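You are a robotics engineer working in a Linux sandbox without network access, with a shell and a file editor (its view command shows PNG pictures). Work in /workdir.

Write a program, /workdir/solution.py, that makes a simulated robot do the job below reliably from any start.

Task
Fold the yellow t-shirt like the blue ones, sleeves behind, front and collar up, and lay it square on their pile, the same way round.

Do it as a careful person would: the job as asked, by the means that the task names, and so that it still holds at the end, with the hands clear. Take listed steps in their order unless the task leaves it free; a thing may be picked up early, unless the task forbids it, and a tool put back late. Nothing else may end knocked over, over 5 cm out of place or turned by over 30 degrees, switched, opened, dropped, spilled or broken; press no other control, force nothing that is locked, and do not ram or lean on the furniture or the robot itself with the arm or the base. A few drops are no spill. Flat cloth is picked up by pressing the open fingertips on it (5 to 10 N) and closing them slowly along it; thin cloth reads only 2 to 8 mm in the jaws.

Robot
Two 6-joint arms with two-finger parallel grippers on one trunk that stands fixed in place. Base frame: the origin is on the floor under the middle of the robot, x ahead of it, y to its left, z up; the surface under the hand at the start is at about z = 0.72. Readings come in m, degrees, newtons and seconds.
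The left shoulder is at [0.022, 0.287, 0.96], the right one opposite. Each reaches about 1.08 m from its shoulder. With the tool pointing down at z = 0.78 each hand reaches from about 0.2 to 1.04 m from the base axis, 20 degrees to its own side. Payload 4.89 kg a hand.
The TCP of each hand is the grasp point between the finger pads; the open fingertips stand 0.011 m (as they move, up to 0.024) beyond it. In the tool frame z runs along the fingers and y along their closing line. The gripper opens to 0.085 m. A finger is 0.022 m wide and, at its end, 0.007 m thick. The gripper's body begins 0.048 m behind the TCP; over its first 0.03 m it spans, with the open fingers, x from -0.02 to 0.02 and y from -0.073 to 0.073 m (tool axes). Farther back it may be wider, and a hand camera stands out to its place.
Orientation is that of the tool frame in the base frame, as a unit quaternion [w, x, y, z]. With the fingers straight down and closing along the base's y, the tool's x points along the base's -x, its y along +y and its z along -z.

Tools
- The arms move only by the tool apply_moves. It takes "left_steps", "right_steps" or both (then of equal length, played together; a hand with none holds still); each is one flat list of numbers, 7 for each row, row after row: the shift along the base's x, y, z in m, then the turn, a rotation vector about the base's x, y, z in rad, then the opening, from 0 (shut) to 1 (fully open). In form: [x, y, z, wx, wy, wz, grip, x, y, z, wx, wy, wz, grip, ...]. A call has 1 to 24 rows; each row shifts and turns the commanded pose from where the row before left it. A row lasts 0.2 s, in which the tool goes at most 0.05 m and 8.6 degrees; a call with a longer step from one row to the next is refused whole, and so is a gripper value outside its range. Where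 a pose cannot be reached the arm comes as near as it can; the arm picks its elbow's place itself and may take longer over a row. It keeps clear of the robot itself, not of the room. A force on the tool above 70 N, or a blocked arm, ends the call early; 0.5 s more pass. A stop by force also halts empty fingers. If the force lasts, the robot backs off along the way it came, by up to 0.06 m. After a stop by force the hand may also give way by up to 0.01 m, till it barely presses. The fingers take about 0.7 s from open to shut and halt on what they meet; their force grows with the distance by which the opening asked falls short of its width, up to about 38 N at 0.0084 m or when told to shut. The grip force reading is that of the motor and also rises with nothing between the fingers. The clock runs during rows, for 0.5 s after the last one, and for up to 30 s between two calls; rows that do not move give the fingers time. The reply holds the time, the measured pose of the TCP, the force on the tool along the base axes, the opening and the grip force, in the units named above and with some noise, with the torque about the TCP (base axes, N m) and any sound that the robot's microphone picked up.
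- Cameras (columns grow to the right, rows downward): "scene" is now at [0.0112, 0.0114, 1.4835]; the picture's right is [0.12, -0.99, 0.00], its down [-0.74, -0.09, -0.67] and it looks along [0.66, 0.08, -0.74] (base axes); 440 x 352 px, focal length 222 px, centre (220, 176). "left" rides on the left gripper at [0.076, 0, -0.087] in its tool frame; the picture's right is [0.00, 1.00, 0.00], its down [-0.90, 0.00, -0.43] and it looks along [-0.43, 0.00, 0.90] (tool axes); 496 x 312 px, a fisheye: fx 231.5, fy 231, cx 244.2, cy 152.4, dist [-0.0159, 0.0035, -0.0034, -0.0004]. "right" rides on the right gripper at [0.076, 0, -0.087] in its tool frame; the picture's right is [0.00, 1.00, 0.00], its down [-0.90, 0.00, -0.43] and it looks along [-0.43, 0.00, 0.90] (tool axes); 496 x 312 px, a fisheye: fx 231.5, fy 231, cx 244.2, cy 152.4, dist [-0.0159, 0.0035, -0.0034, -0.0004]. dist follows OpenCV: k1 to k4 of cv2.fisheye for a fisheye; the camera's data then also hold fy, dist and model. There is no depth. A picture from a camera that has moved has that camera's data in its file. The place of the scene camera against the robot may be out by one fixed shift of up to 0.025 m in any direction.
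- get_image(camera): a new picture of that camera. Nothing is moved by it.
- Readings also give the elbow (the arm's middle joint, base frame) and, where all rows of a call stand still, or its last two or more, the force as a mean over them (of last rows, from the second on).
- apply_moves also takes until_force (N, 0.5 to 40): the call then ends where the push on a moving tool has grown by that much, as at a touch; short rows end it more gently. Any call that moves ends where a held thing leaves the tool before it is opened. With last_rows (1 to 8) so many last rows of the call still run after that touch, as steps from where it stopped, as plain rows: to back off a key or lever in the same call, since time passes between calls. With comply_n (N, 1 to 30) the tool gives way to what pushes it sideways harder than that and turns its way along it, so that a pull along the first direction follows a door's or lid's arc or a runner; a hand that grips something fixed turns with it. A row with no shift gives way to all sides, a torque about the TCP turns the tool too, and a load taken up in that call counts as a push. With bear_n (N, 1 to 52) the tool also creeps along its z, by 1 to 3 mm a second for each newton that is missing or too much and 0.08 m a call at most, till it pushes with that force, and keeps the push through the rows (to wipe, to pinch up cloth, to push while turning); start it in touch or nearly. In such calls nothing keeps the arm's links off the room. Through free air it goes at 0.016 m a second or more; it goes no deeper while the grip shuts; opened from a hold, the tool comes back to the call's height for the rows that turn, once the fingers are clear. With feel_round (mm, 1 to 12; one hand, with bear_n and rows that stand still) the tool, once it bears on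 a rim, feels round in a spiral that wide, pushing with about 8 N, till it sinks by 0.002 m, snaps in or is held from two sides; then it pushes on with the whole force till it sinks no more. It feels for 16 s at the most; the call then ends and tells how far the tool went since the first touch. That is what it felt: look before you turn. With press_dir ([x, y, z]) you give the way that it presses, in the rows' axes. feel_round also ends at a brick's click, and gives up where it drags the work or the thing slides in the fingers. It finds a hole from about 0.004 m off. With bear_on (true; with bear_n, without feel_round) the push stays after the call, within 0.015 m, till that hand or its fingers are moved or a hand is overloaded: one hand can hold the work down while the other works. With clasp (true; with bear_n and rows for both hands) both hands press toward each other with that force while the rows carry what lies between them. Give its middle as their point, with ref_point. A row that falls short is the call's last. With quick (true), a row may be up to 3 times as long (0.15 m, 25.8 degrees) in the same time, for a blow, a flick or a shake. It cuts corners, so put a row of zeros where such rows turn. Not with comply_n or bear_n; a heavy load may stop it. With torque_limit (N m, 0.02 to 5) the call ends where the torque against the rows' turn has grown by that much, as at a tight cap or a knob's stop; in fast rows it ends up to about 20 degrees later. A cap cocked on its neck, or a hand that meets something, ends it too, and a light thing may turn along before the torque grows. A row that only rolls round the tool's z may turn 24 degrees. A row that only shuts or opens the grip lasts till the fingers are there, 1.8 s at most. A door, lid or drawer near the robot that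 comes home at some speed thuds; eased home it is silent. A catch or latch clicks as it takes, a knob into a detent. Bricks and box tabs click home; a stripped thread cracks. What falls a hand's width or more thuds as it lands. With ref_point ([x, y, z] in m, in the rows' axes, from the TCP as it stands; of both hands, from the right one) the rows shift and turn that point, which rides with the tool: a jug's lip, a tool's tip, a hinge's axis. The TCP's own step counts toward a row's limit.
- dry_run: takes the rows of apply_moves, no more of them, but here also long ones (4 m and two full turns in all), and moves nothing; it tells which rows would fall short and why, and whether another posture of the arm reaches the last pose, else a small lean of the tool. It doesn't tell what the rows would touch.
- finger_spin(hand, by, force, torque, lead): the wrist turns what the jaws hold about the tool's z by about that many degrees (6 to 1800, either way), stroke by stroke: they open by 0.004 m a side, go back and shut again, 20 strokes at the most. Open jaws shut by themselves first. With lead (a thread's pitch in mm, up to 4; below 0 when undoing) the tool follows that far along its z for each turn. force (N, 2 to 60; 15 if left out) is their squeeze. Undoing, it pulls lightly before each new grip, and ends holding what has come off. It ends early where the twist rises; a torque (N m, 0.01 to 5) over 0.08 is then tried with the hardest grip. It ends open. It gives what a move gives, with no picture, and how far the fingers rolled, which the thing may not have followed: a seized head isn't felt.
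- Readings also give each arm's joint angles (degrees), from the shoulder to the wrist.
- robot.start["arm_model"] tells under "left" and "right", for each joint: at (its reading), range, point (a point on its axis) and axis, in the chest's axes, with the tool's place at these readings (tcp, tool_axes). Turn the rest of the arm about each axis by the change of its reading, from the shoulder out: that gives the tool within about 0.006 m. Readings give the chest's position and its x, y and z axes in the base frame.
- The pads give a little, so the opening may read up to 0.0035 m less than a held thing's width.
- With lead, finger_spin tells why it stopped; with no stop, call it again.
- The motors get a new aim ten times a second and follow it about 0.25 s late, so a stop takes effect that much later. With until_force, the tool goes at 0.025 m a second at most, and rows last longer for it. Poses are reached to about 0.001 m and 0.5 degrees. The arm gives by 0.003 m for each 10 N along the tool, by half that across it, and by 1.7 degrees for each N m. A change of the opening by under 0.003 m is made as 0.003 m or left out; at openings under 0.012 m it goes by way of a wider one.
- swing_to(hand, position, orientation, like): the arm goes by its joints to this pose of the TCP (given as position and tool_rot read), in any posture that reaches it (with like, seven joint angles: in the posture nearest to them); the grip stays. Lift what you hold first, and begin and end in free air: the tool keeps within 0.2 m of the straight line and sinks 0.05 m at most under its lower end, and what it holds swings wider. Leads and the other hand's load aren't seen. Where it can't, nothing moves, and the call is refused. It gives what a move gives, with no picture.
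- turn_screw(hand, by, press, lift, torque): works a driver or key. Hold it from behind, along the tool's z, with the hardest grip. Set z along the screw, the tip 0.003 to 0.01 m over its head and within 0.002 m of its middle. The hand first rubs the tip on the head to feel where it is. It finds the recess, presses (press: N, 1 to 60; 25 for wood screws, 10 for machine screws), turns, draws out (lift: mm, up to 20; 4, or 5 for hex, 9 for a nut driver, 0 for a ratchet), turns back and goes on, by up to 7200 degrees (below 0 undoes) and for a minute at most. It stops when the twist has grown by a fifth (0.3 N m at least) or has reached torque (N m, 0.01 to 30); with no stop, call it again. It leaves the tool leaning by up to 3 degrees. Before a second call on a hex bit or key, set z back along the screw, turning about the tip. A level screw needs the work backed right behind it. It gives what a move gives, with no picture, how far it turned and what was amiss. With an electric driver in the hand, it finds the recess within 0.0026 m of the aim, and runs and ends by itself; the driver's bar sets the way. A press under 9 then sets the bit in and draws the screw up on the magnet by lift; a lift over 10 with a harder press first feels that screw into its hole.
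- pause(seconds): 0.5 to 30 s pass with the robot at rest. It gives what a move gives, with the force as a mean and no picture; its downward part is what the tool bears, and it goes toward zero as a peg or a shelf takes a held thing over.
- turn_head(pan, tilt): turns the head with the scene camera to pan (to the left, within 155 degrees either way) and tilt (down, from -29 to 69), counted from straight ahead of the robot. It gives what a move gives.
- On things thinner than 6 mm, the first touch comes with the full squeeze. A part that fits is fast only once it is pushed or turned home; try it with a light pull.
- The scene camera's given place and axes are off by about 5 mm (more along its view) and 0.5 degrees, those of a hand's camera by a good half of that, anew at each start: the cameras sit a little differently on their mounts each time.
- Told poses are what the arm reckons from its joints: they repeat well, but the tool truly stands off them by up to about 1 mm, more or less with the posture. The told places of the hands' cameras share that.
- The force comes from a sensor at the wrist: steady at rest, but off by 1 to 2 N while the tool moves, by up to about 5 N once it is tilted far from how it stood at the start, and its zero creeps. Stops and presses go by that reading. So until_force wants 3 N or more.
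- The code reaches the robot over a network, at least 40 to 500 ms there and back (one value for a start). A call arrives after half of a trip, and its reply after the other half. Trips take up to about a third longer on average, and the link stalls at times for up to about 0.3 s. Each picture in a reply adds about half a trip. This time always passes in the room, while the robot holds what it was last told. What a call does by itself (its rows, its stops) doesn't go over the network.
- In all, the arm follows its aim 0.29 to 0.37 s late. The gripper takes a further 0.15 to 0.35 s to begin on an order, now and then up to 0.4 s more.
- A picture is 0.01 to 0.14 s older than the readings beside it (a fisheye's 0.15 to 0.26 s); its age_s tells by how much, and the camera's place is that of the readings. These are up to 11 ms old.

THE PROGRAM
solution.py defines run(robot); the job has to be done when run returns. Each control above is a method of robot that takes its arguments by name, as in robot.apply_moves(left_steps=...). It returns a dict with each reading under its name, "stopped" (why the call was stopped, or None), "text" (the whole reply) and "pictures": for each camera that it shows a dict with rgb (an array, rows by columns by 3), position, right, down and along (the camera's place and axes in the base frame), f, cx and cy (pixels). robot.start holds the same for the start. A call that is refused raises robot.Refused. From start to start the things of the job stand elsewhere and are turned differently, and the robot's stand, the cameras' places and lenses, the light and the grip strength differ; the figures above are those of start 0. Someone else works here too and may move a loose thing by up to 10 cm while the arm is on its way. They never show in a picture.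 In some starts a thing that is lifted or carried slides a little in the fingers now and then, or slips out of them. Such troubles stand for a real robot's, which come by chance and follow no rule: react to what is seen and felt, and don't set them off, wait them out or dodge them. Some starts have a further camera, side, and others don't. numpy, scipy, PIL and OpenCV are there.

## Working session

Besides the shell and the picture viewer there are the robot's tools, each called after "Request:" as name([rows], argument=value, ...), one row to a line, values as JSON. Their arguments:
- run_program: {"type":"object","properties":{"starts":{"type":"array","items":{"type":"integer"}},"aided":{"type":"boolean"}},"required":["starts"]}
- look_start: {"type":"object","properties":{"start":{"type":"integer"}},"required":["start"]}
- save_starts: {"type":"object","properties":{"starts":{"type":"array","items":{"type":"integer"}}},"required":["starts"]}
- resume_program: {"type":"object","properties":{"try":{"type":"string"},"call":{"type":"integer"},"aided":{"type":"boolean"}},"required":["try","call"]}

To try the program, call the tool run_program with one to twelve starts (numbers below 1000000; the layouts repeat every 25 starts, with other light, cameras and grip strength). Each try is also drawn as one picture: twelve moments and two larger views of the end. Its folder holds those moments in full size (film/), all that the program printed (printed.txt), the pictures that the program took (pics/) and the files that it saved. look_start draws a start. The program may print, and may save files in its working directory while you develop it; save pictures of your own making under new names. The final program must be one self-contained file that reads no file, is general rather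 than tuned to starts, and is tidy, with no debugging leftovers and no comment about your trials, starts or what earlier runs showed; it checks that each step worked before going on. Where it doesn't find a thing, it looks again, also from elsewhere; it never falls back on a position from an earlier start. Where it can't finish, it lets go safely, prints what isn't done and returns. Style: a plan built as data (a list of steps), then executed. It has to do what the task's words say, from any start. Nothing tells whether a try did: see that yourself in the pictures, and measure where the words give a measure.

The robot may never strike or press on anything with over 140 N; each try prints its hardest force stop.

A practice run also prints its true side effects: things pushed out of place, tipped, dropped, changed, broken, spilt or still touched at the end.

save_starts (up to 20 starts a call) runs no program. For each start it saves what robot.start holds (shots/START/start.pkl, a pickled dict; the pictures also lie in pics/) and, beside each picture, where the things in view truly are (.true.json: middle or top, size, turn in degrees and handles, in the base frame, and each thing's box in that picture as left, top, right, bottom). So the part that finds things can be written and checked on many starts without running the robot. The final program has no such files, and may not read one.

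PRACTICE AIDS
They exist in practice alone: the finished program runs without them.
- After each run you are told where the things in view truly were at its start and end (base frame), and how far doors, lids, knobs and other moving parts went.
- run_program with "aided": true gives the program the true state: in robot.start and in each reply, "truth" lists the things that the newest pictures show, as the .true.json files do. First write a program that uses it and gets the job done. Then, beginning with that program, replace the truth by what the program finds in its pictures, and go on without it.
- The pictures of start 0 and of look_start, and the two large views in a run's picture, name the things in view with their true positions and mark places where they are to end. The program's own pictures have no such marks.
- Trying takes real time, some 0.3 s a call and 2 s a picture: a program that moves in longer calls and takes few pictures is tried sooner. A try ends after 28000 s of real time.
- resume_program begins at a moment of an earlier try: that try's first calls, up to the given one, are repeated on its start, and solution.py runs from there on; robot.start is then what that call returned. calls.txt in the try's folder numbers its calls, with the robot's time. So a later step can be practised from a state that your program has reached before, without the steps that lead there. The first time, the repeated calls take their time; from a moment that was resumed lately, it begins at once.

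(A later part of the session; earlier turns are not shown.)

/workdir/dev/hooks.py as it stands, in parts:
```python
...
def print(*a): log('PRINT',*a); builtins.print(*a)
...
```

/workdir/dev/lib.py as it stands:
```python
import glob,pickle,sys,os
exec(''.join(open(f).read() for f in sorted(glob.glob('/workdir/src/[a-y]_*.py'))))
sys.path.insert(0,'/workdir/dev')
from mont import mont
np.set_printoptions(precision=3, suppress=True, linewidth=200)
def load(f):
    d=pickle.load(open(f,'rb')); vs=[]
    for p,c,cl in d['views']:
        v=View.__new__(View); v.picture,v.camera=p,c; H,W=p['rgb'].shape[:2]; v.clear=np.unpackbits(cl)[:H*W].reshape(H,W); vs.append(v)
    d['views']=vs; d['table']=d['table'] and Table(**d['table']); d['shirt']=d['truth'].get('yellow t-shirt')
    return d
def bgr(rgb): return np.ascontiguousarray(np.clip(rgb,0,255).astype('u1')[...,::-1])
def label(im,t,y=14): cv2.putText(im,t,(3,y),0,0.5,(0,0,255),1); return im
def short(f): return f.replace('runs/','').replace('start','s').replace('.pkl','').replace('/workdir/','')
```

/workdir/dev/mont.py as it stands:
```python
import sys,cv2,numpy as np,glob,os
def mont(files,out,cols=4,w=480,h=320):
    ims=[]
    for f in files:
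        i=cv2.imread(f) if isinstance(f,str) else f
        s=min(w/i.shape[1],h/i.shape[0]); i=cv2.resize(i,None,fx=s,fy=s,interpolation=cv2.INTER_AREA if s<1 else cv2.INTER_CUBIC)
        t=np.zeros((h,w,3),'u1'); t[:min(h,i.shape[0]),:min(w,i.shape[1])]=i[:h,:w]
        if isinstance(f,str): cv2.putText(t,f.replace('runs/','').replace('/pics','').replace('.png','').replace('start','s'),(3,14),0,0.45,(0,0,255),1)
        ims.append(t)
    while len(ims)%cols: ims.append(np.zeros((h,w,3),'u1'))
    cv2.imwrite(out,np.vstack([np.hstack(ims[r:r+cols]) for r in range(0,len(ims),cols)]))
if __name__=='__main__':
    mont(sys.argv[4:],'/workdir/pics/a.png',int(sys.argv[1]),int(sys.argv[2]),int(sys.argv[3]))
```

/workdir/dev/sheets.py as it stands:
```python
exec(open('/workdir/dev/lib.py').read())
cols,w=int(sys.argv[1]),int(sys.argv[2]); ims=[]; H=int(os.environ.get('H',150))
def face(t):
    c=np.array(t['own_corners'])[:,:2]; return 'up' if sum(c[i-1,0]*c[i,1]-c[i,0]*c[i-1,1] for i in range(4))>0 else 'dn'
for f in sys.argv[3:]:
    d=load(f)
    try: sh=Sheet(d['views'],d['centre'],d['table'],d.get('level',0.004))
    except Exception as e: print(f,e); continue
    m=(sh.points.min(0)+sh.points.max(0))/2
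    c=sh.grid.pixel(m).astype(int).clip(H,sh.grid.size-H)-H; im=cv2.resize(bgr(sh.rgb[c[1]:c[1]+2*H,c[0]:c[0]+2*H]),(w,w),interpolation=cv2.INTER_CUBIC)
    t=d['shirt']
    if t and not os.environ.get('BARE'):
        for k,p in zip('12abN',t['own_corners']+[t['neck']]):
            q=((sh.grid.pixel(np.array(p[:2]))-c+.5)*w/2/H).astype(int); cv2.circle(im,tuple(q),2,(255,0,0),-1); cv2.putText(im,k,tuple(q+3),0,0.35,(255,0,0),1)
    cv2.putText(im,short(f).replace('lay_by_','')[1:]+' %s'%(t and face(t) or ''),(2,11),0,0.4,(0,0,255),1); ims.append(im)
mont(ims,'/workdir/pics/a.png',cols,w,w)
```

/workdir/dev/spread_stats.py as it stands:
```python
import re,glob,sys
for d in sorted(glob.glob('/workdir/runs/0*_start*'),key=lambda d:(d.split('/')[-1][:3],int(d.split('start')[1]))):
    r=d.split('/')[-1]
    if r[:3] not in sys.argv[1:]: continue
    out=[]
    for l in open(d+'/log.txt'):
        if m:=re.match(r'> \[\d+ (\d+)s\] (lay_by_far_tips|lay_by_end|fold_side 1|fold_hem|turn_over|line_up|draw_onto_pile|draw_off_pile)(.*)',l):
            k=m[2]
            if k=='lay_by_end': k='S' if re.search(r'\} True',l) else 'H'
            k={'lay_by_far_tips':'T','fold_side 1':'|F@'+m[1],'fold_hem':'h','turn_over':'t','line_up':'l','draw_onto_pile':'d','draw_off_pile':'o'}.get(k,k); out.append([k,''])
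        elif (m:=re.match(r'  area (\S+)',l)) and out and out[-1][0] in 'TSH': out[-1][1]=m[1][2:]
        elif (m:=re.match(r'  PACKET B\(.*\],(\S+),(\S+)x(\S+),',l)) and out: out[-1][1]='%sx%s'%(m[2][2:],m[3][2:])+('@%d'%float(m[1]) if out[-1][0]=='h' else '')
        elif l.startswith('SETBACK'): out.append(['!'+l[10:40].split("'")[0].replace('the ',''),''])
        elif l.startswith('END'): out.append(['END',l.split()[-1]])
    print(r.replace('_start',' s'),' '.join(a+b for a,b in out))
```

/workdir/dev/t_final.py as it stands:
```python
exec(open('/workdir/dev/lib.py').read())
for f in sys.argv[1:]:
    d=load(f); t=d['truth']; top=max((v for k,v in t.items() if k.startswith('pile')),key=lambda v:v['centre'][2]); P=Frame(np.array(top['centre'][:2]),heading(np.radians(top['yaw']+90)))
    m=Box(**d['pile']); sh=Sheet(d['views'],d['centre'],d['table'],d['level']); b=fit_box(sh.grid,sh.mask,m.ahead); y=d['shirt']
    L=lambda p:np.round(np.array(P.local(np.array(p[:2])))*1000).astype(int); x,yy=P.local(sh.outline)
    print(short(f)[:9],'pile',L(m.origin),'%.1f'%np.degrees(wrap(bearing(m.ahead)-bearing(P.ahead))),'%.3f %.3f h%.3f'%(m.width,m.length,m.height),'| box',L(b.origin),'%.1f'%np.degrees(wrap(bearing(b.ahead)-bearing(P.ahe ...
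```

View /workdir/pics/a.png

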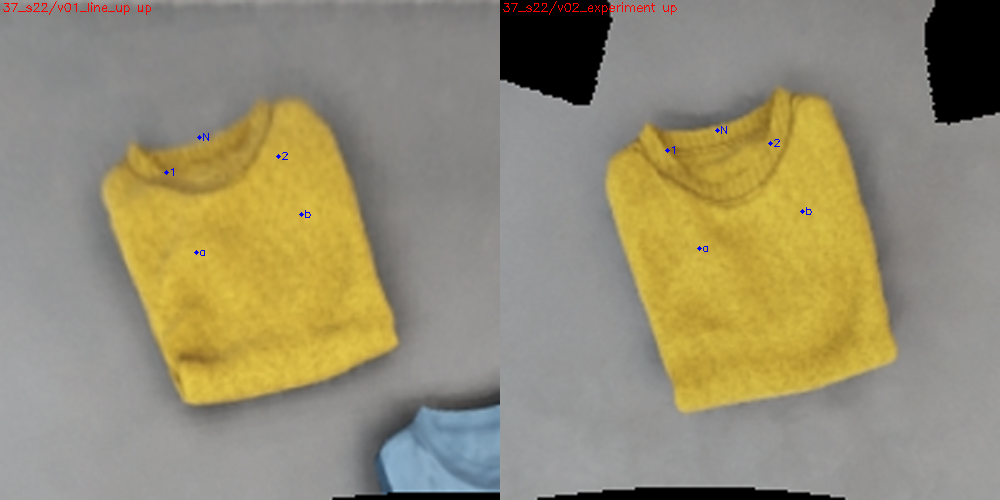

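Request:
run_program(starts=[26,27,28,29,30,31,32,33,34,35,36,42], aided=true)

```text
start 26: the program ran to its end; ended at 331 s after 128 calls; force stops 0; side effects: child tee is still touched; picture: runs/038_start26/film.png
truly, at the start (base frame, m): yellow t-shirt middle [0.612, 0.037, 0.745], its own corners (two of the hem, then the upper outer ends) [[0.546, 0.026, 0.722], [0.614, 0.012, 0.747], [0.579, 0.114, 0.721], [0.602, -0.042, 0.721]], the middle of its top edge [0.672, 0.119, 0.721], 21% lying open; folded blue t-shirt middle [0.639, -0.362, 0.751], turned -115.0 degrees; folded blue t-shirt middle [0.637, -0.353, 0.73], turned -118.0 degrees
truly, at the end (base frame, m): yellow t-shirt middle [0.609, 0.34, 0.733], its own corners (two of the hem, then the upper outer ends) [[0.708, 0.128, 0.722], [0.54, 0.252, 0.724], [0.621, 0.448, 0.738], [0.713, 0.3, 0.731]], the middle of its top edge [0.604, 0.525, 0.74], 41% lying open
Could not see that it lies square: the shirt is not folded neatly: its size is off, something sticks out, it is not square, its top is creased, its collar does not show in the middle.
Could not line it up beside the pile: the shirt is not folded neatly: its size is off, something sticks out, it is not square, its top is creased, its collar does not show in the middle.
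time limit
t 331 calls 128

start 27: the program ran to its end; ended at 216 s after 96 calls; force stops 0; side effects: none; picture: runs/038_start27/film.png
truly, at the start (base frame, m): yellow t-shirt middle [0.614, -0.133, 0.745], its own corners (two of the hem, then the upper outer ends) [[0.549, -0.151, 0.722], [0.619, -0.157, 0.747], [0.572, -0.061, 0.721], [0.612, -0.213, 0.721]], the middle of its top edge [0.664, -0.045, 0.721], 20% lying open; folded blue t-shirt middle [0.597, -0.465, 0.751], turned -105.0 degrees; folded blue t-shirt middle [0.595, -0.463, 0.73], turned -108.0 degrees
truly, at the end (base frame, m): yellow t-shirt middle [0.583, -0.459, 0.774], its own corners (two of the hem, then the upper outer ends) [[0.683, -0.444, 0.769], [0.657, -0.499, 0.769], [0.647, -0.42, 0.778], [0.602, -0.477, 0.769]], the middle of its top edge [0.7, -0.497, 0.763], 28% lying open; folded blue t-shirt middle [0.597, -0.465, 0.751], turned -105.0 degrees; folded blue t-shirt middle [0.595, -0.463, 0.73], turned -108.0 degrees
The yellow shirt lies folded on the pile.
t 215 calls 96

start 28: the program ran to its end; ended at 258 s after 112 calls; force stops 0; side effects: none; picture: runs/038_start28/film.png
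truly, at the start (base frame, m): yellow t-shirt middle [0.8, -0.089, 0.745], its own corners (two of the hem, then the upper outer ends) [[0.735, -0.106, 0.722], [0.805, -0.114, 0.747], [0.761, -0.016, 0.721], [0.797, -0.169, 0.721]], the middle of its top edge [0.853, -0.003, 0.721], 21% lying open; folded blue t-shirt middle [0.873, -0.351, 0.751], turned -59.0 degrees; folded blue t-shirt middle [0.869, -0.353, 0.73], turned -62.0 degrees
truly, at the end (base frame, m): yellow t-shirt middle [0.874, -0.351, 0.774], its own corners (two of the hem, then the upper outer ends) [[0.945, -0.246, 0.769], [0.978, -0.335, 0.771], [0.909, -0.321, 0.781], [0.932, -0.378, 0.771]], the middle of its top edge [0.967, -0.306, 0.773], 27% lying open; folded blue t-shirt middle [0.87, -0.351, 0.751], turned -59.0 degrees; folded blue t-shirt middle [0.868, -0.352, 0.73], turned -62.0 degrees
Could not see that it lies square: the shirt does not lie square on the pile.
The yellow shirt lies folded on the pile.
t 258 calls 112

start 29: the program ran to its end; ended at 191 s after 86 calls; force stops 0; side effects: none; picture: runs/038_start29/film.png
truly, at the start (base frame, m): yellow t-shirt middle [0.742, -0.175, 0.745], its own corners (two of the hem, then the upper outer ends) [[0.675, -0.163, 0.722], [0.736, -0.199, 0.747], [0.735, -0.091, 0.721], [0.706, -0.246, 0.721]], the middle of its top edge [0.825, -0.117, 0.721], 21% lying open; folded blue t-shirt middle [0.691, -0.478, 0.751], turned -88.0 degrees; folded blue t-shirt middle [0.689, -0.475, 0.73], turned -91.0 degrees
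truly, at the end (base frame, m): yellow t-shirt middle [0.676, -0.475, 0.775], its own corners (two of the hem, then the upper outer ends) [[0.758, -0.435, 0.763], [0.75, -0.497, 0.773], [0.731, -0.494, 0.775], [0.731, -0.486, 0.773]], the middle of its top edge [0.796, -0.482, 0.749], 28% lying open; folded blue t-shirt middle [0.671, -0.485, 0.751], turned -90.0 degrees; folded blue t-shirt middle [0.685, -0.477, 0.73], turned -91.0 degrees
The yellow shirt lies folded on the pile.
t 191 calls 86

start 30: the program ran to its end; ended at 216 s after 86 calls; force stops 0; side effects: none; picture: runs/038_start30/film.png
truly, at the start (base frame, m): yellow t-shirt middle [0.736, -0.136, 0.745], its own corners (two of the hem, then the upper outer ends) [[0.669, -0.132, 0.722], [0.732, -0.161, 0.747], [0.721, -0.054, 0.721], [0.707, -0.211, 0.721]], the middle of its top edge [0.813, -0.071, 0.721], 21% lying open; folded blue t-shirt middle [0.783, -0.517, 0.751], turned -64.0 degrees; folded blue t-shirt middle [0.78, -0.518, 0.73], turned -66.0 degrees
truly, at the end (base frame, m): yellow t-shirt middle [0.771, -0.519, 0.774], its own corners (two of the hem, then the upper outer ends) [[0.839, -0.419, 0.771], [0.859, -0.513, 0.769], [0.794, -0.46, 0.776], [0.817, -0.566, 0.773]], the middle of its top edge [0.88, -0.468, 0.763], 28% lying open; folded blue t-shirt middle [0.783, -0.518, 0.751], turned -64.0 degrees; folded blue t-shirt middle [0.78, -0.518, 0.73], turned -66.0 degrees
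The yellow shirt lies folded on the pile.
t 215 calls 86

start 31: the program ran to its end; ended at 259 s after 110 calls; force stops 0; side effects: none; picture: runs/038_start31/film.png
truly, at the start (base frame, m): yellow t-shirt middle [0.749, -0.183, 0.745], its own corners (two of the hem, then the upper outer ends) [[0.686, -0.206, 0.722], [0.756, -0.207, 0.747], [0.702, -0.114, 0.721], [0.754, -0.263, 0.721]], the middle of its top edge [0.792, -0.092, 0.721], 21% lying open; folded blue t-shirt middle [0.752, -0.49, 0.751], turned -108.0 degrees; folded blue t-shirt middle [0.75, -0.485, 0.73], turned -110.0 degrees
truly, at the end (base frame, m): yellow t-shirt middle [0.736, -0.486, 0.774], its own corners (two of the hem, then the upper outer ends) [[0.851, -0.468, 0.768], [0.803, -0.553, 0.77], [0.768, -0.513, 0.767], [0.722, -0.498, 0.766]], the middle of its top edge [0.844, -0.519, 0.763], 28% lying open; folded blue t-shirt middle [0.752, -0.49, 0.751], turned -108.0 degrees; folded blue t-shirt middle [0.75, -0.485, 0.73], turned -110.0 degrees
The yellow shirt lies folded on the pile.
t 258 calls 110

start 32: the program ran to its end; ended at 330 s after 145 calls; force stops 0; side effects: none; picture: runs/038_start32/film.png
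truly, at the start (base frame, m): yellow t-shirt middle [0.507, 0.344, 0.745], its own corners (two of the hem, then the upper outer ends) [[0.467, 0.29, 0.722], [0.526, 0.328, 0.747], [0.43, 0.375, 0.721], [0.556, 0.28, 0.721]], the middle of its top edge [0.493, 0.444, 0.721], 20% lying open
truly, at the end (base frame, m): yellow t-shirt middle [0.949, 0.416, 0.731], its own corners (two of the hem, then the upper outer ends) [[0.968, 0.541, 0.729], [1.032, 0.476, 0.729], [0.916, 0.439, 0.743], [0.919, 0.461, 0.729]], the middle of its top edge [1.014, 0.502, 0.725], 27% lying open; folded blue t-shirt middle [0.922, 0.111, 0.751], turned -39.0 degrees; folded blue t-shirt middle [0.909, 0.134, 0.73], turned -33.0 degrees
Could not see that it lies square: the shirt does not lie square on the pile.
time limit
t 330 calls 145

start 33: the program ran to its end; ended at 205 s after 87 calls; force stops 0; side effects: none; picture: runs/038_start33/film.png
truly, at the start (base frame, m): yellow t-shirt middle [0.715, -0.007, 0.745], its own corners (two of the hem, then the upper outer ends) [[0.648, 0.001, 0.722], [0.71, -0.032, 0.747], [0.704, 0.075, 0.721], [0.683, -0.081, 0.721]], the middle of its top edge [0.795, 0.054, 0.721], 20% lying open; folded blue t-shirt middle [0.79, -0.296, 0.751], turned -64.0 degrees; folded blue t-shirt middle [0.786, -0.296, 0.73], turned -67.0 degrees
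truly, at the end (base frame, m): yellow t-shirt middle [0.778, -0.296, 0.774], its own corners (two of the hem, then the upper outer ends) [[0.861, -0.205, 0.769], [0.896, -0.283, 0.77], [0.788, -0.272, 0.772], [0.829, -0.29, 0.768]], the middle of its top edge [0.879, -0.259, 0.768], 27% lying open; folded blue t-shirt middle [0.79, -0.296, 0.751], turned -64.0 degrees; folded blue t-shirt middle [0.786, -0.296, 0.73], turned -67.0 degrees
The yellow shirt lies folded on the pile.
t 204 calls 87

start 34: the program ran to its end; ended at 331 s after 135 calls; force stops 0; side effects: child tee is still touched; picture: runs/038_start34/film.png
truly, at the start (base frame, m): yellow t-shirt middle [0.36, -0.562, 0.745], its own corners (two of the hem, then the upper outer ends) [[0.313, -0.514, 0.722], [0.341, -0.578, 0.747], [0.403, -0.491, 0.721], [0.289, -0.599, 0.721]], the middle of its top edge [0.461, -0.564, 0.721], 21% lying open
truly, at the end (base frame, m): yellow t-shirt middle [0.785, -0.348, 0.725], its own corners (two of the hem, then the upper outer ends) [[0.829, -0.616, 0.722], [0.684, -0.382, 0.736], [0.897, -0.101, 0.74], [0.594, -0.454, 0.726]], the middle of its top edge [0.702, -0.219, 0.722], 61% lying open
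Could not line it up beside the pile: the shirt is not folded neatly: its collar does not show in the middle.
time limit
t 331 calls 135

start 35: the program ran to its end; ended at 257 s after 101 calls; force stops 0; side effects: none; picture: runs/038_start35/film.png
truly, at the start (base frame, m): yellow t-shirt middle [0.611, 0.397, 0.745], its own corners (two of the hem, then the upper outer ends) [[0.573, 0.342, 0.722], [0.631, 0.381, 0.747], [0.534, 0.427, 0.721], [0.661, 0.334, 0.721]], the middle of its top edge [0.595, 0.497, 0.721], 21% lying open; folded blue t-shirt middle [0.878, 0.107, 0.751], turned -49.0 degrees; folded blue t-shirt middle [0.877, 0.105, 0.73], turned -52.0 degrees
truly, at the end (base frame, m): yellow t-shirt middle [0.871, 0.107, 0.774], its own corners (two of the hem, then the upper outer ends) [[0.889, 0.248, 0.768], [0.942, 0.097, 0.779], [0.889, 0.086, 0.771], [0.913, 0.096, 0.768]], the middle of its top edge [0.959, 0.183, 0.762], 31% lying open; folded blue t-shirt middle [0.876, 0.104, 0.751], turned -50.0 degrees; folded blue t-shirt middle [0.877, 0.105, 0.73], turned -52.0 degrees
The yellow shirt lies folded on the pile.
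t 256 calls 101

start 36: the program ran to its end; ended at 334 s after 167 calls; force stops 0; side effects: child tee is still touched; picture: runs/038_start36/film.png
truly, at the start (base frame, m): yellow t-shirt middle [0.74, 0.071, 0.745], its own corners (two of the hem, then the upper outer ends) [[0.673, 0.082, 0.722], [0.734, 0.047, 0.747], [0.732, 0.154, 0.721], [0.705, -0.001, 0.721]], the middle of its top edge [0.822, 0.129, 0.721], 20% lying open; folded blue t-shirt middle [0.875, -0.227, 0.751], turned -66.0 degrees; folded blue t-shirt middle [0.872, -0.225, 0.73], turned -69.0 degrees
truly, at the end (base frame, m): yellow t-shirt middle [0.8, -0.634, 0.937], its own corners (two of the hem, then the upper outer ends) [[0.837, -0.609, 1.185], [0.835, -0.569, 1.079], [0.813, -0.686, 0.768], [0.822, -0.617, 0.835]], the middle of its top edge [0.766, -0.667, 0.763], 10% lying open
Could not see that it lies square: the shirt does not lie square on the pile.
Could not see that it lies square: the shirt does not lie square on the pile.
Could not see that it lies square: the shirt does not lie square on the pile.
Could not line it up beside the pile: the shirt is not folded neatly: its collar does not show in the middle.
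time limit
t 334 calls 167

start 42: the program ran to its end; ended at 197 s after 86 calls; force stops 0; side effects: none; picture: runs/038_start42/film.png
truly, at the start (base frame, m): yellow t-shirt middle [0.771, -0.248, 0.745], its own corners (two of the hem, then the upper outer ends) [[0.704, -0.242, 0.722], [0.767, -0.273, 0.747], [0.758, -0.166, 0.721], [0.741, -0.323, 0.721]], the middle of its top edge [0.849, -0.184, 0.721], 20% lying open; folded blue t-shirt middle [0.831, -0.511, 0.751], turned -75.0 degrees; folded blue t-shirt middle [0.83, -0.502, 0.73], turned -78.0 degrees
truly, at the end (base frame, m): yellow t-shirt middle [0.819, -0.507, 0.773], its own corners (two of the hem, then the upper outer ends) [[0.898, -0.425, 0.767], [0.906, -0.494, 0.775], [0.872, -0.474, 0.777], [0.864, -0.541, 0.771]], the middle of its top edge [0.932, -0.478, 0.763], 28% lying open; folded blue t-shirt middle [0.831, -0.511, 0.751], turned -75.0 degrees; folded blue t-shirt middle [0.83, -0.502, 0.73], turned -78.0 degrees
The yellow shirt lies folded on the pile.
t 196 calls 86
```

```bash
cd /workdir; python dev/spread_stats.py 038; grep -l "leant\|would meet" runs/038*/log.txt; python dev/t_final.py runs/038_start*/v*check_stack.pkl; H=90 BARE=1 python dev/sheets.py 5 330 runs/038_start*/v*check_stack.pkl
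```

```text
038 s26 T077 S127 H124 |F@128 h173x225@172 t189x245 l243x191 d193x299 !shirt is not folded neatly o329x268 l !shirt is not folded neatly T050 END330.9
038 s27 T082 S134 H139 |F@117 h178x220@-175 t184x232 l182x234 d187x240 END215.3
038 s28 T109 H141 |F@99 h176x208@178 t179x220 l179x216 d193x224 !shirt does not lie square  o198x222 l200x213 d197x225 END257.8
038 s29 T101 H137 |F@93 h178x232@-176 t183x239 l183x240 d190x237 END190.6
038 s30 T110 H142 |F@103 h168x221@-173 t180x235 l184x233 d192x237 END215.4
038 s31 T049 T093 S132 |F@153 h183x213@6 t196x239 l201x232 d199x231 END258.5
038 s32 T051 T110 H132 S133 |F@181 h179x222@-12 t185x223 l185x222 d196x228 !shirt does not lie square  o191x217 l END330.1
038 s33 T105 H141 |F@100 h178x216@-177 t190x223 l190x222 d190x222 END204.2
038 s34 T062 T069 S126 |F@167 h179x225@25 t180x247 l !shirt is not folded neatly T086 S END330.8
038 s35 T106 H136 S131 |F@129 h190x219@-10 t201x241 l201x240 d210x239 END256.4
038 s36 T111 H137 |F@90 h162x217@159 t180x215 l180x215 d183x221 !shirt does not lie square  o188x221 l195x222 d186x217 !shirt does not lie square  o195x218 l200x212 d189x216 !shirt does not lie square  o200x223 l !shirt is not folded neatly T END333.6
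038 s42 T109 H141 |F@94 h176x214@-177 t184x224 l188x220 d192x231 END196.3
038_s26/v pile [-5  1] 0.2 0.187 0.230 h0.036 | box [  2 -51] 74.2 0.193 0.216 ext x [-127.  111.] y [-230.   99.] | true mid [ 29 -76] neck [-104   -3] hem (np.int64(47), np.int64(-243), -34) (np.int64(38), np.int64(-133), -21) top 27
038_s27/v pile [2 3] -0.6 0.187 0.228 h0.039 | box [4 9] 2.6 0.187 0.230 ext x [-91. 104.] y [-117.  124.] | true mid [ 2 15] neck [  -4 -108] hem (np.int64(43), np.int64(-78), 7) (np.int64(-17), np.int64(-67), 7) top 36
038_s28/v pile [-1  2] -0.5 0.190 0.231 h0.033 | box [-12  -3] -6.3 0.193 0.214 ext x [-118.   86.] y [-123.  108.] | true mid [-8 -1] neck [ -23 -108] hem (np.int64(45), np.int64(-118), 3) (np.int64(-41), np.int64(-86), 12) top 37
038_s28/v pile [-3  1] -1.4 0.191 0.230 h0.033 | box [-4 -7] -1.9 0.197 0.212 ext x [-110.   96.] y [-122.  102.] | true mid [-2 -3] neck [ -11 -106] hem (np.int64(51), np.int64(-118), 7) (np.int64(-42), np.int64(-101), 9) top 38
038_s29/v pile [  5 -23] 0.9 0.188 0.229 h0.033 | box [  6 -13] 2.9 0.190 0.222 ext x [-88. 106.] y [-140.   98.] | true mid [10 -5] neck [   3 -125] hem (np.int64(50), np.int64(-87), 1) (np.int64(-12), np.int64(-79), 11) top 36
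038_s30/v pile [-1 -5] -0.4 0.188 0.228 h0.033 | box [-1  0] 0.7 0.192 0.227 ext x [-98. 104.] y [-123.  115.] | true mid [ 4 11] neck [   2 -109] hem (np.int64(64), np.int64(-94), 9) (np.int64(-29), np.int64(-71), 7) top 33
038_s31/v pile [ 0 -2] -0.0 0.187 0.228 h0.042 | box [-1  7] -2.1 0.199 0.218 ext x [-103.  104.] y [-111.  120.] | true mid [-1 16] neck [  1 -96] hem (np.int64(52), np.int64(-87), 6) (np.int64(-44), np.int64(-68), 8) top 38
038_s32/v pile [10  0] 2.8 0.207 0.229 h0.033 | box [ 3 -2] -4.2 0.196 0.214 ext x [-98. 102.] y [-123.  110.] | true mid [11  1] neck [  -2 -109] hem (np.int64(62), np.int64(-111), 7) (np.int64(-17), np.int64(-88), 9) top 34
038_s33/v pile [5 3] -0.9 0.189 0.228 h0.039 | box [5 7] -1.3 0.190 0.213 ext x [-90. 103.] y [-106.  115.] | true mid [ 5 11] neck [ -6 -96] hem (np.int64(51), np.int64(-104), 7) (np.int64(-35), np.int64(-101), 8) top 37
038_s35/v pile [10 -1] 0.2 0.193 0.231 h0.033 | box [ 7 -2] -5.1 0.210 0.225 ext x [-102.  117.] y [-131.  121.] | true mid [6 2] neck [   7 -114] hem (np.int64(102), np.int64(-103), 6) (np.int64(-48), np.int64(-46), 17) top 40
038_s36/v pile [2 1] -0.7 0.188 0.230 h0.039 | box [3 6] 8.5 0.183 0.212 ext x [-94. 105.] y [-117.  121.] | true mid [ 5 15] neck [ 14 -94] hem (np.int64(68), np.int64(-86), 4) (np.int64(-17), np.int64(-94), 8) top 37
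038_s36/v pile [-1  1] -2.5 0.187 0.230 h0.039 | box [-17  21] -12.6 0.186 0.209 ext x [-122.   89.] y [-101.  133.] | true mid [-14  30] neck [-41 -67] hem (np.int64(-5), np.int64(-87), 11) (np.int64(-77), np.int64(-71), 9) top 33
038_s36/v pile [1 1] -0.6 0.187 0.231 h0.039 | box [-18  18] -18.1 0.189 0.212 ext x [-122.   92.] y [-109.  131.] | true mid [-11  31] neck [-54 -52] hem (np.int64(-13), np.int64(-85), 10) (np.int64(-76), np.int64(-70), 10) top 31
038_s42/v pile [0 0] -1.1 0.189 0.229 h0.036 | box [1 3] 3.9 0.192 0.219 ext x [-95. 114.] y [-117.  114.] | true mid [ 7 11] neck [   6 -106] hem (np.int64(66), np.int64(-87), 5) (np.int64(-3), np.int64(-77), 13) top 37
```

View /workdir/pics/a.png

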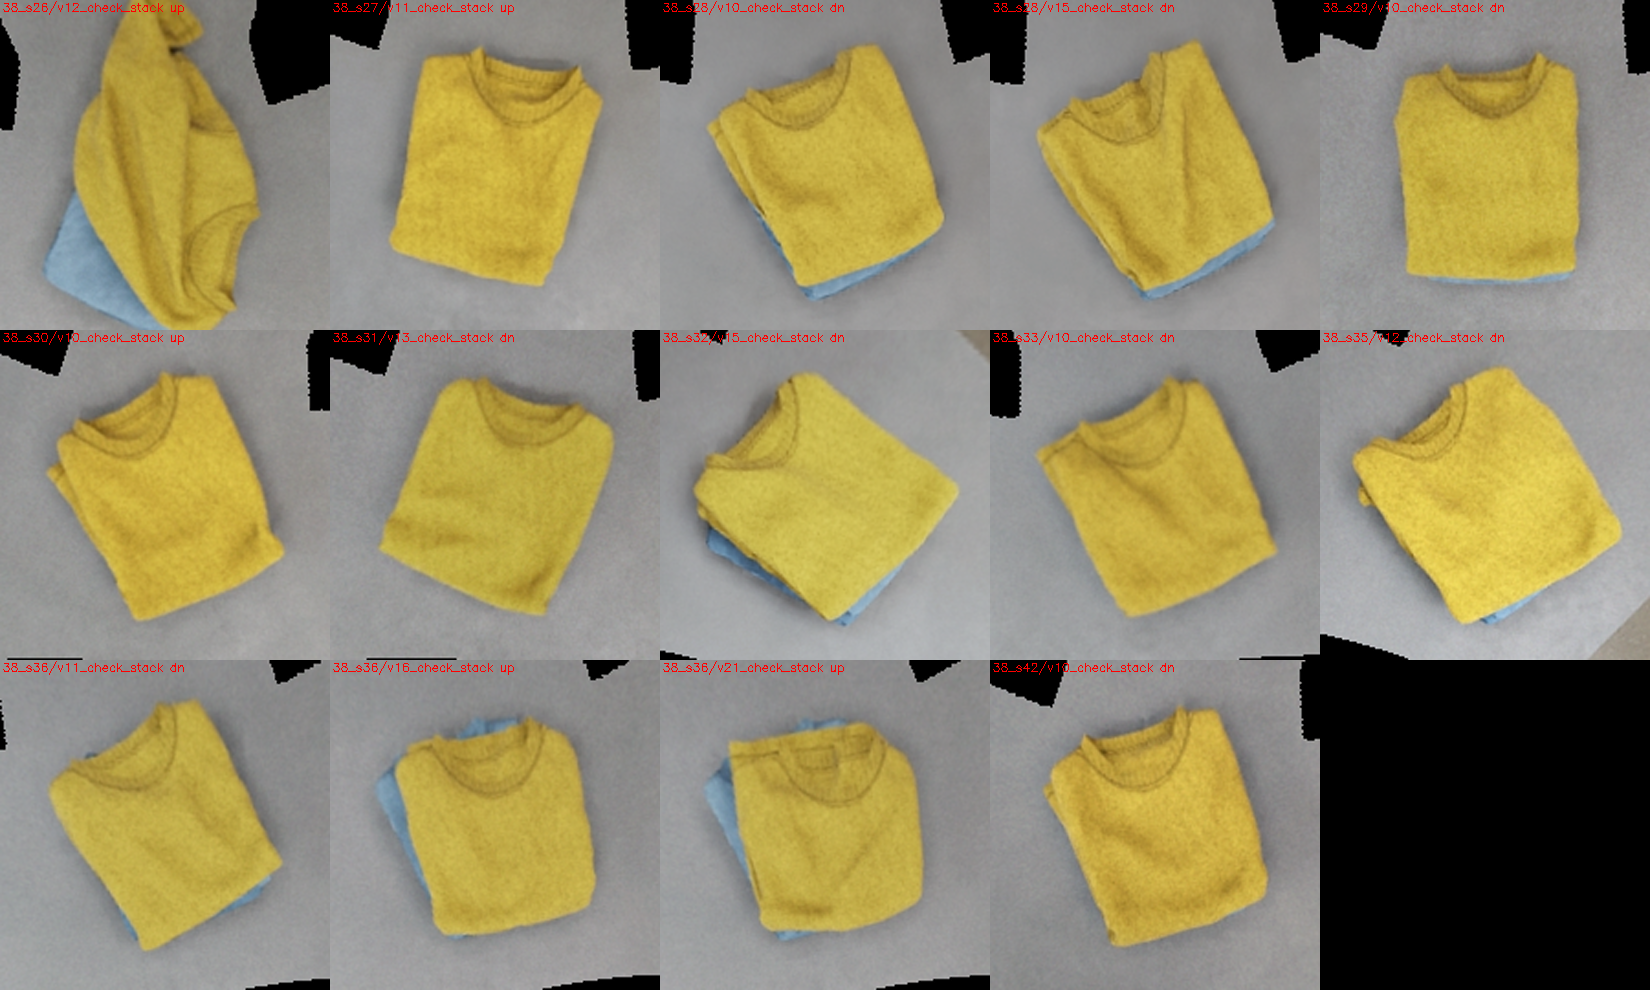

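```bash
cd /workdir; python - <<'E'
exec(open('/workdir/dev/lib.py').read())
for s in (28,29,32,35,36):
    for f in sorted(glob.glob(f'runs/038_start{s}/v*.pkl'))[7:]:
        d=pickle.load(open(f,'rb')); print(f[-32:],d['n'],[(np.round(t['centre'][:2],3).tolist(),t['yaw']) for k,t in sorted(d['truth'].items()) if k.startswith('pile')])
E
for s in 29 32; do awk '/^> .*line_up/{f=1} f' runs/038_start$s/log.txt | grep -v "pic\|find M" | sed -E 's/stops so far.*//; s/rake=[^)]*//' | cut -c1-200 | head -48; done
```

```text
ns/038_start28/v08_turn_over.pkl 73 [([0.869, -0.353], -62.0), ([0.873, -0.351], -59.0)]
runs/038_start28/v09_line_up.pkl 80 [([0.869, -0.353], -62.0), ([0.873, -0.351], -59.0)]
/038_start28/v10_check_stack.pkl 86 [([0.869, -0.353], -62.0), ([0.872, -0.352], -60.0)]
runs/038_start28/v11_recover.pkl 89 [([0.869, -0.353], -62.0), ([0.872, -0.352], -60.0)]
38_start28/v12_draw_off_pile.pkl 91 [([0.869, -0.353], -62.0), ([0.872, -0.352], -60.0)]
38_start28/v13_draw_off_pile.pkl 97 [([0.869, -0.353], -62.0), ([0.872, -0.352], -60.0)]
runs/038_start28/v14_line_up.pkl 106 [([0.869, -0.353], -62.0), ([0.872, -0.352], -60.0)]
/038_start28/v15_check_stack.pkl 112 [([0.868, -0.352], -62.0), ([0.87, -0.351], -59.0)]
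ns/038_start29/v08_turn_over.pkl 73 [([0.689, -0.475], -91.0), ([0.691, -0.478], -88.0)]
runs/038_start29/v09_line_up.pkl 80 [([0.689, -0.475], -91.0), ([0.691, -0.478], -88.0)]
/038_start29/v10_check_stack.pkl 86 [([0.685, -0.477], -91.0), ([0.671, -0.485], -90.0)]
s/038_start32/v08_lay_by_end.pkl 75 [([0.909, 0.134], -33.0), ([0.922, 0.112], -39.0)]
ns/038_start32/v09_fold_side.pkl 82 [([0.909, 0.134], -33.0), ([0.922, 0.112], -39.0)]
ns/038_start32/v10_fold_side.pkl 89 [([0.909, 0.134], -33.0), ([0.922, 0.112], -39.0)]
ns/038_start32/v11_fold_side.pkl 97 [([0.909, 0.134], -33.0), ([0.922, 0.112], -39.0)]
uns/038_start32/v12_fold_hem.pkl 105 [([0.909, 0.134], -33.0), ([0.922, 0.112], -39.0)]
ns/038_start32/v13_turn_over.pkl 113 [([0.909, 0.134], -33.0), ([0.922, 0.112], -39.0)]
runs/038_start32/v14_line_up.pkl 120 [([0.909, 0.134], -33.0), ([0.922, 0.112], -39.0)]
/038_start32/v15_check_stack.pkl 126 [([0.909, 0.134], -33.0), ([0.922, 0.111], -39.0)]
runs/038_start32/v16_recover.pkl 129 [([0.909, 0.134], -33.0), ([0.922, 0.111], -39.0)]
38_start32/v17_draw_off_pile.pkl 131 [([0.909, 0.134], -33.0), ([0.922, 0.111], -39.0)]
38_start32/v18_draw_off_pile.pkl 137 [([0.909, 0.134], -33.0), ([0.922, 0.111], -39.0)]
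ns/038_start35/v08_fold_side.pkl 72 [([0.877, 0.105], -52.0), ([0.878, 0.107], -49.0)]
uns/038_start35/v09_fold_hem.pkl 80 [([0.877, 0.105], -52.0), ([0.878, 0.107], -49.0)]
ns/038_start35/v10_turn_over.pkl 88 [([0.877, 0.105], -52.0), ([0.878, 0.107], -49.0)]
runs/038_start35/v11_line_up.pkl 95 [([0.877, 0.105], -52.0), ([0.878, 0.107], -49.0)]
/038_start35/v12_check_stack.pkl 101 [([0.877, 0.105], -52.0), ([0.876, 0.104], -50.0)]
uns/038_start36/v08_fold_hem.pkl 71 [([0.872, -0.225], -69.0), ([0.875, -0.227], -66.0)]
ns/038_start36/v09_turn_over.pkl 79 [([0.872, -0.225], -69.0), ([0.875, -0.227], -66.0)]
runs/038_start36/v10_line_up.pkl 86 [([0.872, -0.225], -69.0), ([0.875, -0.227], -66.0)]
/038_start36/v11_check_stack.pkl 92 [([0.872, -0.225], -69.0), ([0.875, -0.227], -67.0)]
runs/038_start36/v12_recover.pkl 95 [([0.872, -0.225], -69.0), ([0.875, -0.227], -67.0)]
38_start36/v13_draw_off_pile.pkl 97 [([0.872, -0.225], -69.0), ([0.875, -0.227], -67.0)]
38_start36/v14_draw_off_pile.pkl 103 [([0.872, -0.225], -69.0), ([0.875, -0.227], -66.0)]
runs/038_start36/v15_line_up.pkl 112 [([0.872, -0.225], -69.0), ([0.875, -0.227], -66.0)]
/038_start36/v16_check_stack.pkl 118 [([0.872, -0.225], -69.0), ([0.874, -0.224], -65.0)]
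runs/038_start36/v17_recover.pkl 121 [([0.872, -0.225], -69.0), ([0.874, -0.224], -65.0)]
38_start36/v18_draw_off_pile.pkl 123 [([0.872, -0.225], -69.0), ([0.874, -0.224], -65.0)]
38_start36/v19_draw_off_pile.pkl 129 [([0.874, -0.223], -69.0), ([0.876, -0.222], -64.0)]
runs/038_start36/v20_line_up.pkl 138 [([0.874, -0.223], -69.0), ([0.876, -0.222], -64.0)]
/038_start36/v21_check_stack.pkl 144 [([0.874, -0.223], -69.0), ([0.876, -0.222], -64.0)]
runs/038_start36/v22_recover.pkl 147 [([0.874, -0.223], -69.0), ([0.876, -0.222], -64.0)]
38_start36/v23_draw_off_pile.pkl 149 [([0.874, -0.223], -69.0), ([0.876, -0.222], -64.0)]
38_start36/v24_draw_off_pile.pkl 156 [([0.877, -0.22], -66.0), ([0.88, -0.214], -61.0)]
runs/038_start36/v25_recover.pkl 161 [([0.877, -0.22], -66.0), ([0.88, -0.214], -61.0)]
> [73 162s] line_up 
< faults []
  74 164.5 line_up/check_pile/look/travel/travel l[0.54  0.42  1.085] F[-0.3  1.1  0.3] o85.3 r[ 0.71  -0.481  1.003] F[ 0.3 -0.5  0. ] o85.3 
PILE B([ 0.694 -0.48 ],0.9,0.188x0.229,h0.033) [('pile0.75', [0.691, -0.478, 0.751], 2.0), ('pile0.73', [0.689, -0.475, 0.73], -1.0)]
< plan_approach [B([ 0.985 -0.581],0.9,0.183x0.239,h0.000) 0.100]
< plan_approach [B([ 0.982 -0.37 ],0.9,0.183x0.239,h0.000) 0.100]
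> [75 164s] slide right [ 0.628 -0.011] [[[ 0.883 -0.205] -0.040] [[ 0.959 -0.371] -0.040]] 
  76 168.4 line_up/slide/travel/travel l[0.54  0.445 1.085] F[-0.2  0.1 -0.7] o85.3 r[ 0.628 -0.01   0.761] F[-0.1  0.2  0.8] o75.2 
  77 170.2 line_up/slide r[ 0.629 -0.011  0.747] F[-0.1 -0.1  2.3] o75.6 stopped in row 2 (right hand): the force on the tool changed by as much as was asked; the 
  78 174.7 line_up/slide r[ 0.957 -0.371  0.747] F[-0.4  1.2  2.2] o75.6 
  79 176.6 see_packet/see/look/travel/travel l[0.54  0.42  1.085] F[-0.3  0.5  0.1] o85.3 r[ 0.915 -0.374  1.022] F[-0.2  0.2  0.5] o85.3 
SAVE 9 line_up call 80 {'top_z': 0.76, 'own_corners': [[1.023, -0.335, 0.721], [1.025, -0.409, 0.726], [1.011, -0.394, 0.732], [1.009, -0.384, 0.727]], 'lies_open': 0.29, 'neck': [1.087, -0.37, 0.722]
  area 0.041 hidden 0
  PACKET B([ 0.979 -0.371],0.0,0.183x0.240,h0.000)
> [80 177s] draw_onto_pile 
> [80 177s] pinch {right:Grip(edge=[ 0.858 -0.422] inward=[0.919 0.394] bite=0.040 )} 
  81 179.2 tow/pinch/squeeze/travel/travel l[0.54  0.42  1.085] F[0.  0.5 0.4] o85.3 r[ 0.869 -0.417  0.774] F[-0.3  0.4  0.5] o52.6 
  82 181.5 draw_onto_pile/tow/pinch/squeeze r[ 0.869 -0.418  0.746] F[-1.  -0.1  2.9] o52.6 stopped in row 2 (right hand): the force on the tool changed by as much as was asked; the 
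  83 183.8 draw_onto_pile/tow/pinch/squeeze r[ 0.893 -0.408  0.75 ] F[-0.3  0.3 10.3] o11.2 
  84 187.7 draw_onto_pile/tow r[ 0.593 -0.524  0.796] F[1.  0.4 1.7] o7.6 
> [84 188s] check_stack 
  85 190.6 see_packet/see/look/travel/travel l[0.54  0.42  1.085] F[-0.4  0.5 -0.1] o85.3 r[ 0.708 -0.48   1.036] F[-0.1 -0.2  0.1] o85.3 
SAVE 10 check_stack call 86 {'top_z': 0.798, 'own_corners': [[0.758, -0.435, 0.763], [0.75, -0.497, 0.773], [0.731, -0.494, 0.775], [0.731, -0.486, 0.773]], 'lies_open': 0.28, 'neck': [0.796, -0.482, 
  area 0.041 hidden 0
  PACKET B([ 0.69  -0.479],2.9,0.190x0.237,h0.000)
< faults []
PRINT The yellow shirt lies folded on the pile.
END 86 190.6
> [113 264s] line_up 
< faults []
  114 266.6 line_up/check_pile/look/travel/travel l[0.861 0.15  1.016] F[-0.3  0.3 -0.1] o85.3 r[ 0.537 -0.473  1.085] F[ 0.1 -0.2 -0.1] o84.7 
PILE B([0.914 0.117],53.8,0.207x0.229,h0.033) [('pile0.75', [0.922, 0.112, 0.751], 51.0), ('pile0.73', [0.909, 0.134, 0.73], 57.0)]
< plan_approach [B([1.065 0.355],58.8,0.185x0.223,h0.000) 1.065]
< plan_approach [B([0.969 0.424],53.8,0.185x0.223,h0.000) 0.156]
> [115 267s] slide left [0.647 0.269] [[[0.83  0.442] -2.024] [[0.96  0.424] -2.024]] 
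  116 270.1 line_up/slide/travel/travel l[0.647 0.269 0.761] F[-0.5 -0.2  0.1] o75.1 r[ 0.54  -0.42   1.085] F[ 0.  -0.3  0.2] o84.7 
  117 271.9 line_up/slide l[0.648 0.269 0.744] F[-0.7 -0.6  2.2] o75.5 stopped in row 2 (left hand): the force on the tool changed by as much as was asked; the c
  118 277.1 line_up/slide l[0.958 0.425 0.745] F[-1.5  0.4  2.3] o75.5 
  119 279.2 see_packet/see/look/travel/travel l[0.902 0.423 1.022] F[-1.2 -0.2 -0.1] o85.3 r[ 0.54  -0.42   1.085] F[ 0.  -0.7 -0.4] o84.7 
SAVE 14 line_up call 120 {'top_z': 0.753, 'own_corners': [[0.977, 0.533, 0.731], [1.039, 0.47, 0.728], [0.929, 0.441, 0.743], [0.933, 0.46, 0.729]], 'lies_open': 0.26, 'neck': [1.028, 0.508, 0.722]}
  area 0.038 hidden 0
  PACKET B([0.969 0.42 ],54.6,0.185x0.222,h0.000)
> [120 279s] draw_onto_pile 
> [120 279s] pinch {left:Grip(edge=[0.948 0.299] inward=[0.176 0.984] bite=0.040 )} 
  121 282.3 tow/pinch/squeeze/travel/travel l[0.95  0.31  0.773] F[ 0.2  0.1 -0.3] o52.4 r[ 0.54  -0.429  1.084] F[-1.3  0.4 -0.1] o84.7 
  122 284.6 draw_onto_pile/tow/pinch/squeeze l[0.95  0.31  0.745] F[-0.6 -0.6  2.2] o52.4 stopped in row 2 (left hand): the force on the tool changed by as much as was asked; the c
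  123 287.3 draw_onto_pile/tow/pinch/squeeze l[0.955 0.335 0.75 ] F[-1.4 -1.6 11.2] o8.8 
  124 291.1 draw_onto_pile/tow l[0.89  0.021 0.796] F[0.4 1.8 4.9] o7.5 
> [124 291s] check_stack 
  125 293.9 see_packet/see/look/travel/travel l[0.838 0.144 1.054] F[-0.5 -0.5  0.6] o85.3 r[ 0.535 -0.486  1.085] F[-0.2 -0.3  0.2] o84.7 
SAVE 15 check_stack call 126 {'top_z': 0.796, 'own_corners': [[0.944, 0.236, 0.769], [0.991, 0.169, 0.771], [0.884, 0.142, 0.785], [0.889, 0.165, 0.771]], 'lies_open': 0.27, 'neck': [0.992, 0.195, 0.7
  area 0.041 hidden 0
  PACKET B([0.924 0.117],46.8,0.196x0.228,h0.000)
< faults []
AIM Aim(aside=np.float64(0.006496336553775573), along=np.float64(0.010778412276869057), slew=np.float64(-0.025019465425915807))
SETBACK ('the shirt does not lie square on the pile',) ['<module>:74', 'run:1913', 'run:1819', 'wrapped:1874', 'check_stack:1780']
PRINT Could not see that it lies square: the shirt does not lie square on the pile.
  127 296.6 recover/see/look/travel/travel l[0.856 0.244 1.123] F[ 0.3 -0.2  0.5] o85.3 r[ 0.805 -0.075  1.139] F[-0.2  0.   0.5] o84.7 
SAVE 16 recover call 129 {'top_z': 0.796, 'own_corners': [[0.944, 0.236, 0.769], [0.991, 0.169, 0.771], [0.884, 0.142, 0.785], [0.889, 0.165, 0.771]], 'lies_open': 0.27, 'neck': [0.992, 0.195, 0.767]}
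  area 0.038 hidden 0
> [129 297s] draw_off_pile 
  130 299.6 see_packet/see/look/travel/travel l[0.838 0.144 1.056] F[-0.6 -0.3  0.6] o85.3 r[ 0.535 -0.487  1.085] F[-0.5 -0.9  0.8] o84.7 
SAVE 17 draw_off_pile call 131 {'top_z': 0.796, 'own_corners': [[0.944, 0.236, 0.769], [0.991, 0.169, 0.771], [0.884, 0.142, 0.785], [0.889, 0.165, 0.771]], 'lies_open': 0.27, 'neck': [0.992, 0.195, 0
  area 0.041 hidden 0
  PACKET B([0.923 0.116],47.0,0.196x0.227,h0.000)
< plan_retreat [1 B([0.613 0.142],7.0,0.196x0.227,h0.000)]
> [131 300s] pinch {left:Grip(edge=[0.81  0.075] inward=[0.94  0.341] bite=0.040 )} 
  132 303.2 tow/pinch/squeeze/travel/travel l[0.822 0.08  0.807] F[ 0.  -0.3  0.7] o52.4 r[ 0.536 -0.475  1.085] F[-0.4 -0.6  0.2] o84.7 
  133 305.2 draw_off_pile/tow/pinch/squeeze l[0.821 0.079 0.786] F[0.5 0.5 3.5] o52.4 stopped in row 2 (left hand): the force on the tool changed by as much as was asked; the c
  134 307.0 draw_off_pile/tow/pinch/squeeze l[0.844 0.086 0.791] F[-4.6 -2.1 11.1] o6.1 
  135 310.7 recover/draw_off_pile/tow l[0.534 0.173 0.757] F[ 0.5 -0.6  1.1] o5.4 
  136 314.2 see_packet/see/look/travel/travel l[0.628 0.135 1.004] F[-0.1  0.6 -0.6] o85.3 r[ 0.54  -0.42   1.085] F[-0.4 -0.4 -0.1] o84.7 
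SAVE 18 draw_off_pile call 137 {'top_z': 0.757, 'own_corners': [[0.728, 0.202, 0.729], [0.718, 0.113, 0.729], [0.614, 0.179, 0.742], [0.635, 0.191, 0.729]], 'lies_open': 0.28, 'neck': [0.725, 0.143, 0
  area 0.039 hidden 0
  PACKET B([0.626 0.136],1.8,0.191x0.217,h0.000)
  138 316.4 recover/check_pile/look/travel/travel l[0.851 0.14  1.023] F[-0.1  0.   0. ] o85.3 r[ 0.536 -0.487  1.084] F[ 0.   0.3 -0.4] o84.7 
```

```bash
cd /workdir; H=130 python dev/sheets.py 5 330 runs/038_start26/v{06,07,08,09,10,11}*.pkl $(ls runs/038_start34/v*.pkl | sed -n 8,12p) runs/038_start29/v0[89]*.pkl runs/038_start32/v1[34]*.pkl; awk '/^> .*line_up/{f=1} f' runs/038_start26/log.txt | grep -v "pic\|find M" | sed -E 's/stops so far.*//; s/rake=[^)]*//' | cut -c1-200 | head -32
```

```text
> [81 210s] line_up 
< faults []
  82 213.3 line_up/check_pile/look/travel/travel l[0.54  0.42  1.085] F[-0.1  0.2 -0.4] o85.1 r[ 0.654 -0.364  1.003] F[ 0.3 -0.1 -0.3] o85.1 
PILE B([ 0.636 -0.366],-24.8,0.187x0.230,h0.036) [('pile0.75', [0.639, -0.362, 0.751], -25.0), ('pile0.73', [0.637, -0.353, 0.73], -28.0)]
< plan_approach [B([ 0.863 -0.567],-24.8,0.189x0.245,h0.000) 0.116]
< plan_approach [B([ 0.951 -0.388],-24.8,0.189x0.245,h0.000) 0.100]
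> [83 213s] slide right [0.601 0.054] [[[ 0.856 -0.081] -0.312] [[ 0.951 -0.388] -0.312]] 
  84 217.5 line_up/slide/travel/travel l[0.537 0.47  1.085] F[ 0.1  0.4 -0.2] o85.1 r[0.601 0.055 0.76 ] F[0.2 0.2 0.4] o74.5 
  85 219.3 line_up/slide r[0.601 0.054 0.75 ] F[-0.1  0.   1.6] o74.5 stopped in row 2 (right hand): the force on the tool changed by as much as was asked; the 
  86 224.9 line_up/slide r[ 0.95  -0.388  0.75 ] F[-0.1  0.5  0.4] o74.5 
  87 227.2 see_packet/see/look/travel/travel l[0.54  0.42  1.085] F[ 0.4  0.  -0.1] o85.1 r[ 0.915 -0.389  1.016] F[-0.1  0.  -0.1] o85.1 
SAVE 10 line_up call 88 {'top_z': 0.763, 'own_corners': [[0.964, -0.393, 0.724], [0.877, -0.338, 0.725], [0.95, -0.367, 0.736], [0.991, -0.302, 0.737]], 'lies_open': 0.3, 'neck': [0.915, -0.445, 0.722
  area 0.044 hidden 0
  PACKET B([ 0.928 -0.331],-11.4,0.241x0.194,h0.000)
> [88 227s] slide right [ 0.928 -0.331] [[[ 0.943 -0.466] -0.235] [[ 0.951 -0.388] -0.235]] 
  89 230.2 line_up/slide/travel/travel l[0.54  0.42  1.085] F[ 0.5  0.3 -0.2] o85.1 r[ 0.928 -0.332  0.761] F[0.  0.1 0.2] o75.6 
  90 232.3 line_up/slide r[ 0.929 -0.332  0.743] F[-0.1  0.4  2.8] o75.6 stopped in row 2 (right hand): the force on the tool changed by as much as was asked; the 
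  91 234.9 line_up/slide r[ 0.951 -0.388  0.743] F[ 0.3 -1.   1.4] o75.6 
  92 237.3 see_packet/see/look/travel/travel l[0.54  0.42  1.085] F[ 0.2  0.6 -0.4] o85.1 r[ 0.915 -0.389  1.015] F[-0.2  0.2  0. ] o85.1 
SAVE 11 line_up call 93 {'top_z': 0.763, 'own_corners': [[0.974, -0.455, 0.725], [0.896, -0.388, 0.724], [0.968, -0.426, 0.733], [1.018, -0.373, 0.737]], 'lies_open': 0.3, 'neck': [0.914, -0.502, 0.72
  area 0.044 hidden 0
  PACKET B([ 0.951 -0.392],-23.1,0.243x0.191,h0.000)
> [93 237s] draw_onto_pile 
> [93 237s] pinch {right:Grip(edge=[ 0.823 -0.433] inward=[0.954 0.3  ] bite=0.040 )} 
  94 240.7 tow/pinch/squeeze/travel/travel l[0.54  0.42  1.085] F[ 0.4  0.1 -0.4] o85.1 r[ 0.834 -0.429  0.775] F[-0.3  0.8  0.7] o52.1 
  95 243.2 draw_onto_pile/tow/pinch/squeeze r[ 0.833 -0.428  0.745] F[-0.5  0.5  2. ] o52.1 stopped in row 2 (right hand): the force on the tool changed by as much as was asked; the 
  96 246.3 draw_onto_pile/tow/pinch/squeeze r[ 0.86  -0.422  0.747] F[ 0.4  0.8 10.1] o4.8 
  97 250.8 draw_onto_pile/tow r[ 0.525 -0.393  0.8  ] F[-0.1  1.6  0.9] o3.9 
> [97 251s] check_stack 
  98 254.5 see_packet/see/look/travel/travel l[0.54  0.42  1.085] F[ 0.3  0.1 -0.2] o85.1 r[ 0.649 -0.365  1.039] F[ 0.  -0.2 -0.7] o85.1 
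SAVE 12 check_stack call 99 {'top_z': 0.789, 'own_corners': [[0.879, -0.422, 0.728], [0.775, -0.384, 0.741], [0.641, -0.443, 0.763], [0.831, -0.407, 0.722]], 'lies_open': 0.37, 'neck': [0.598, -0.458,
  area 0.047 hidden 0
```

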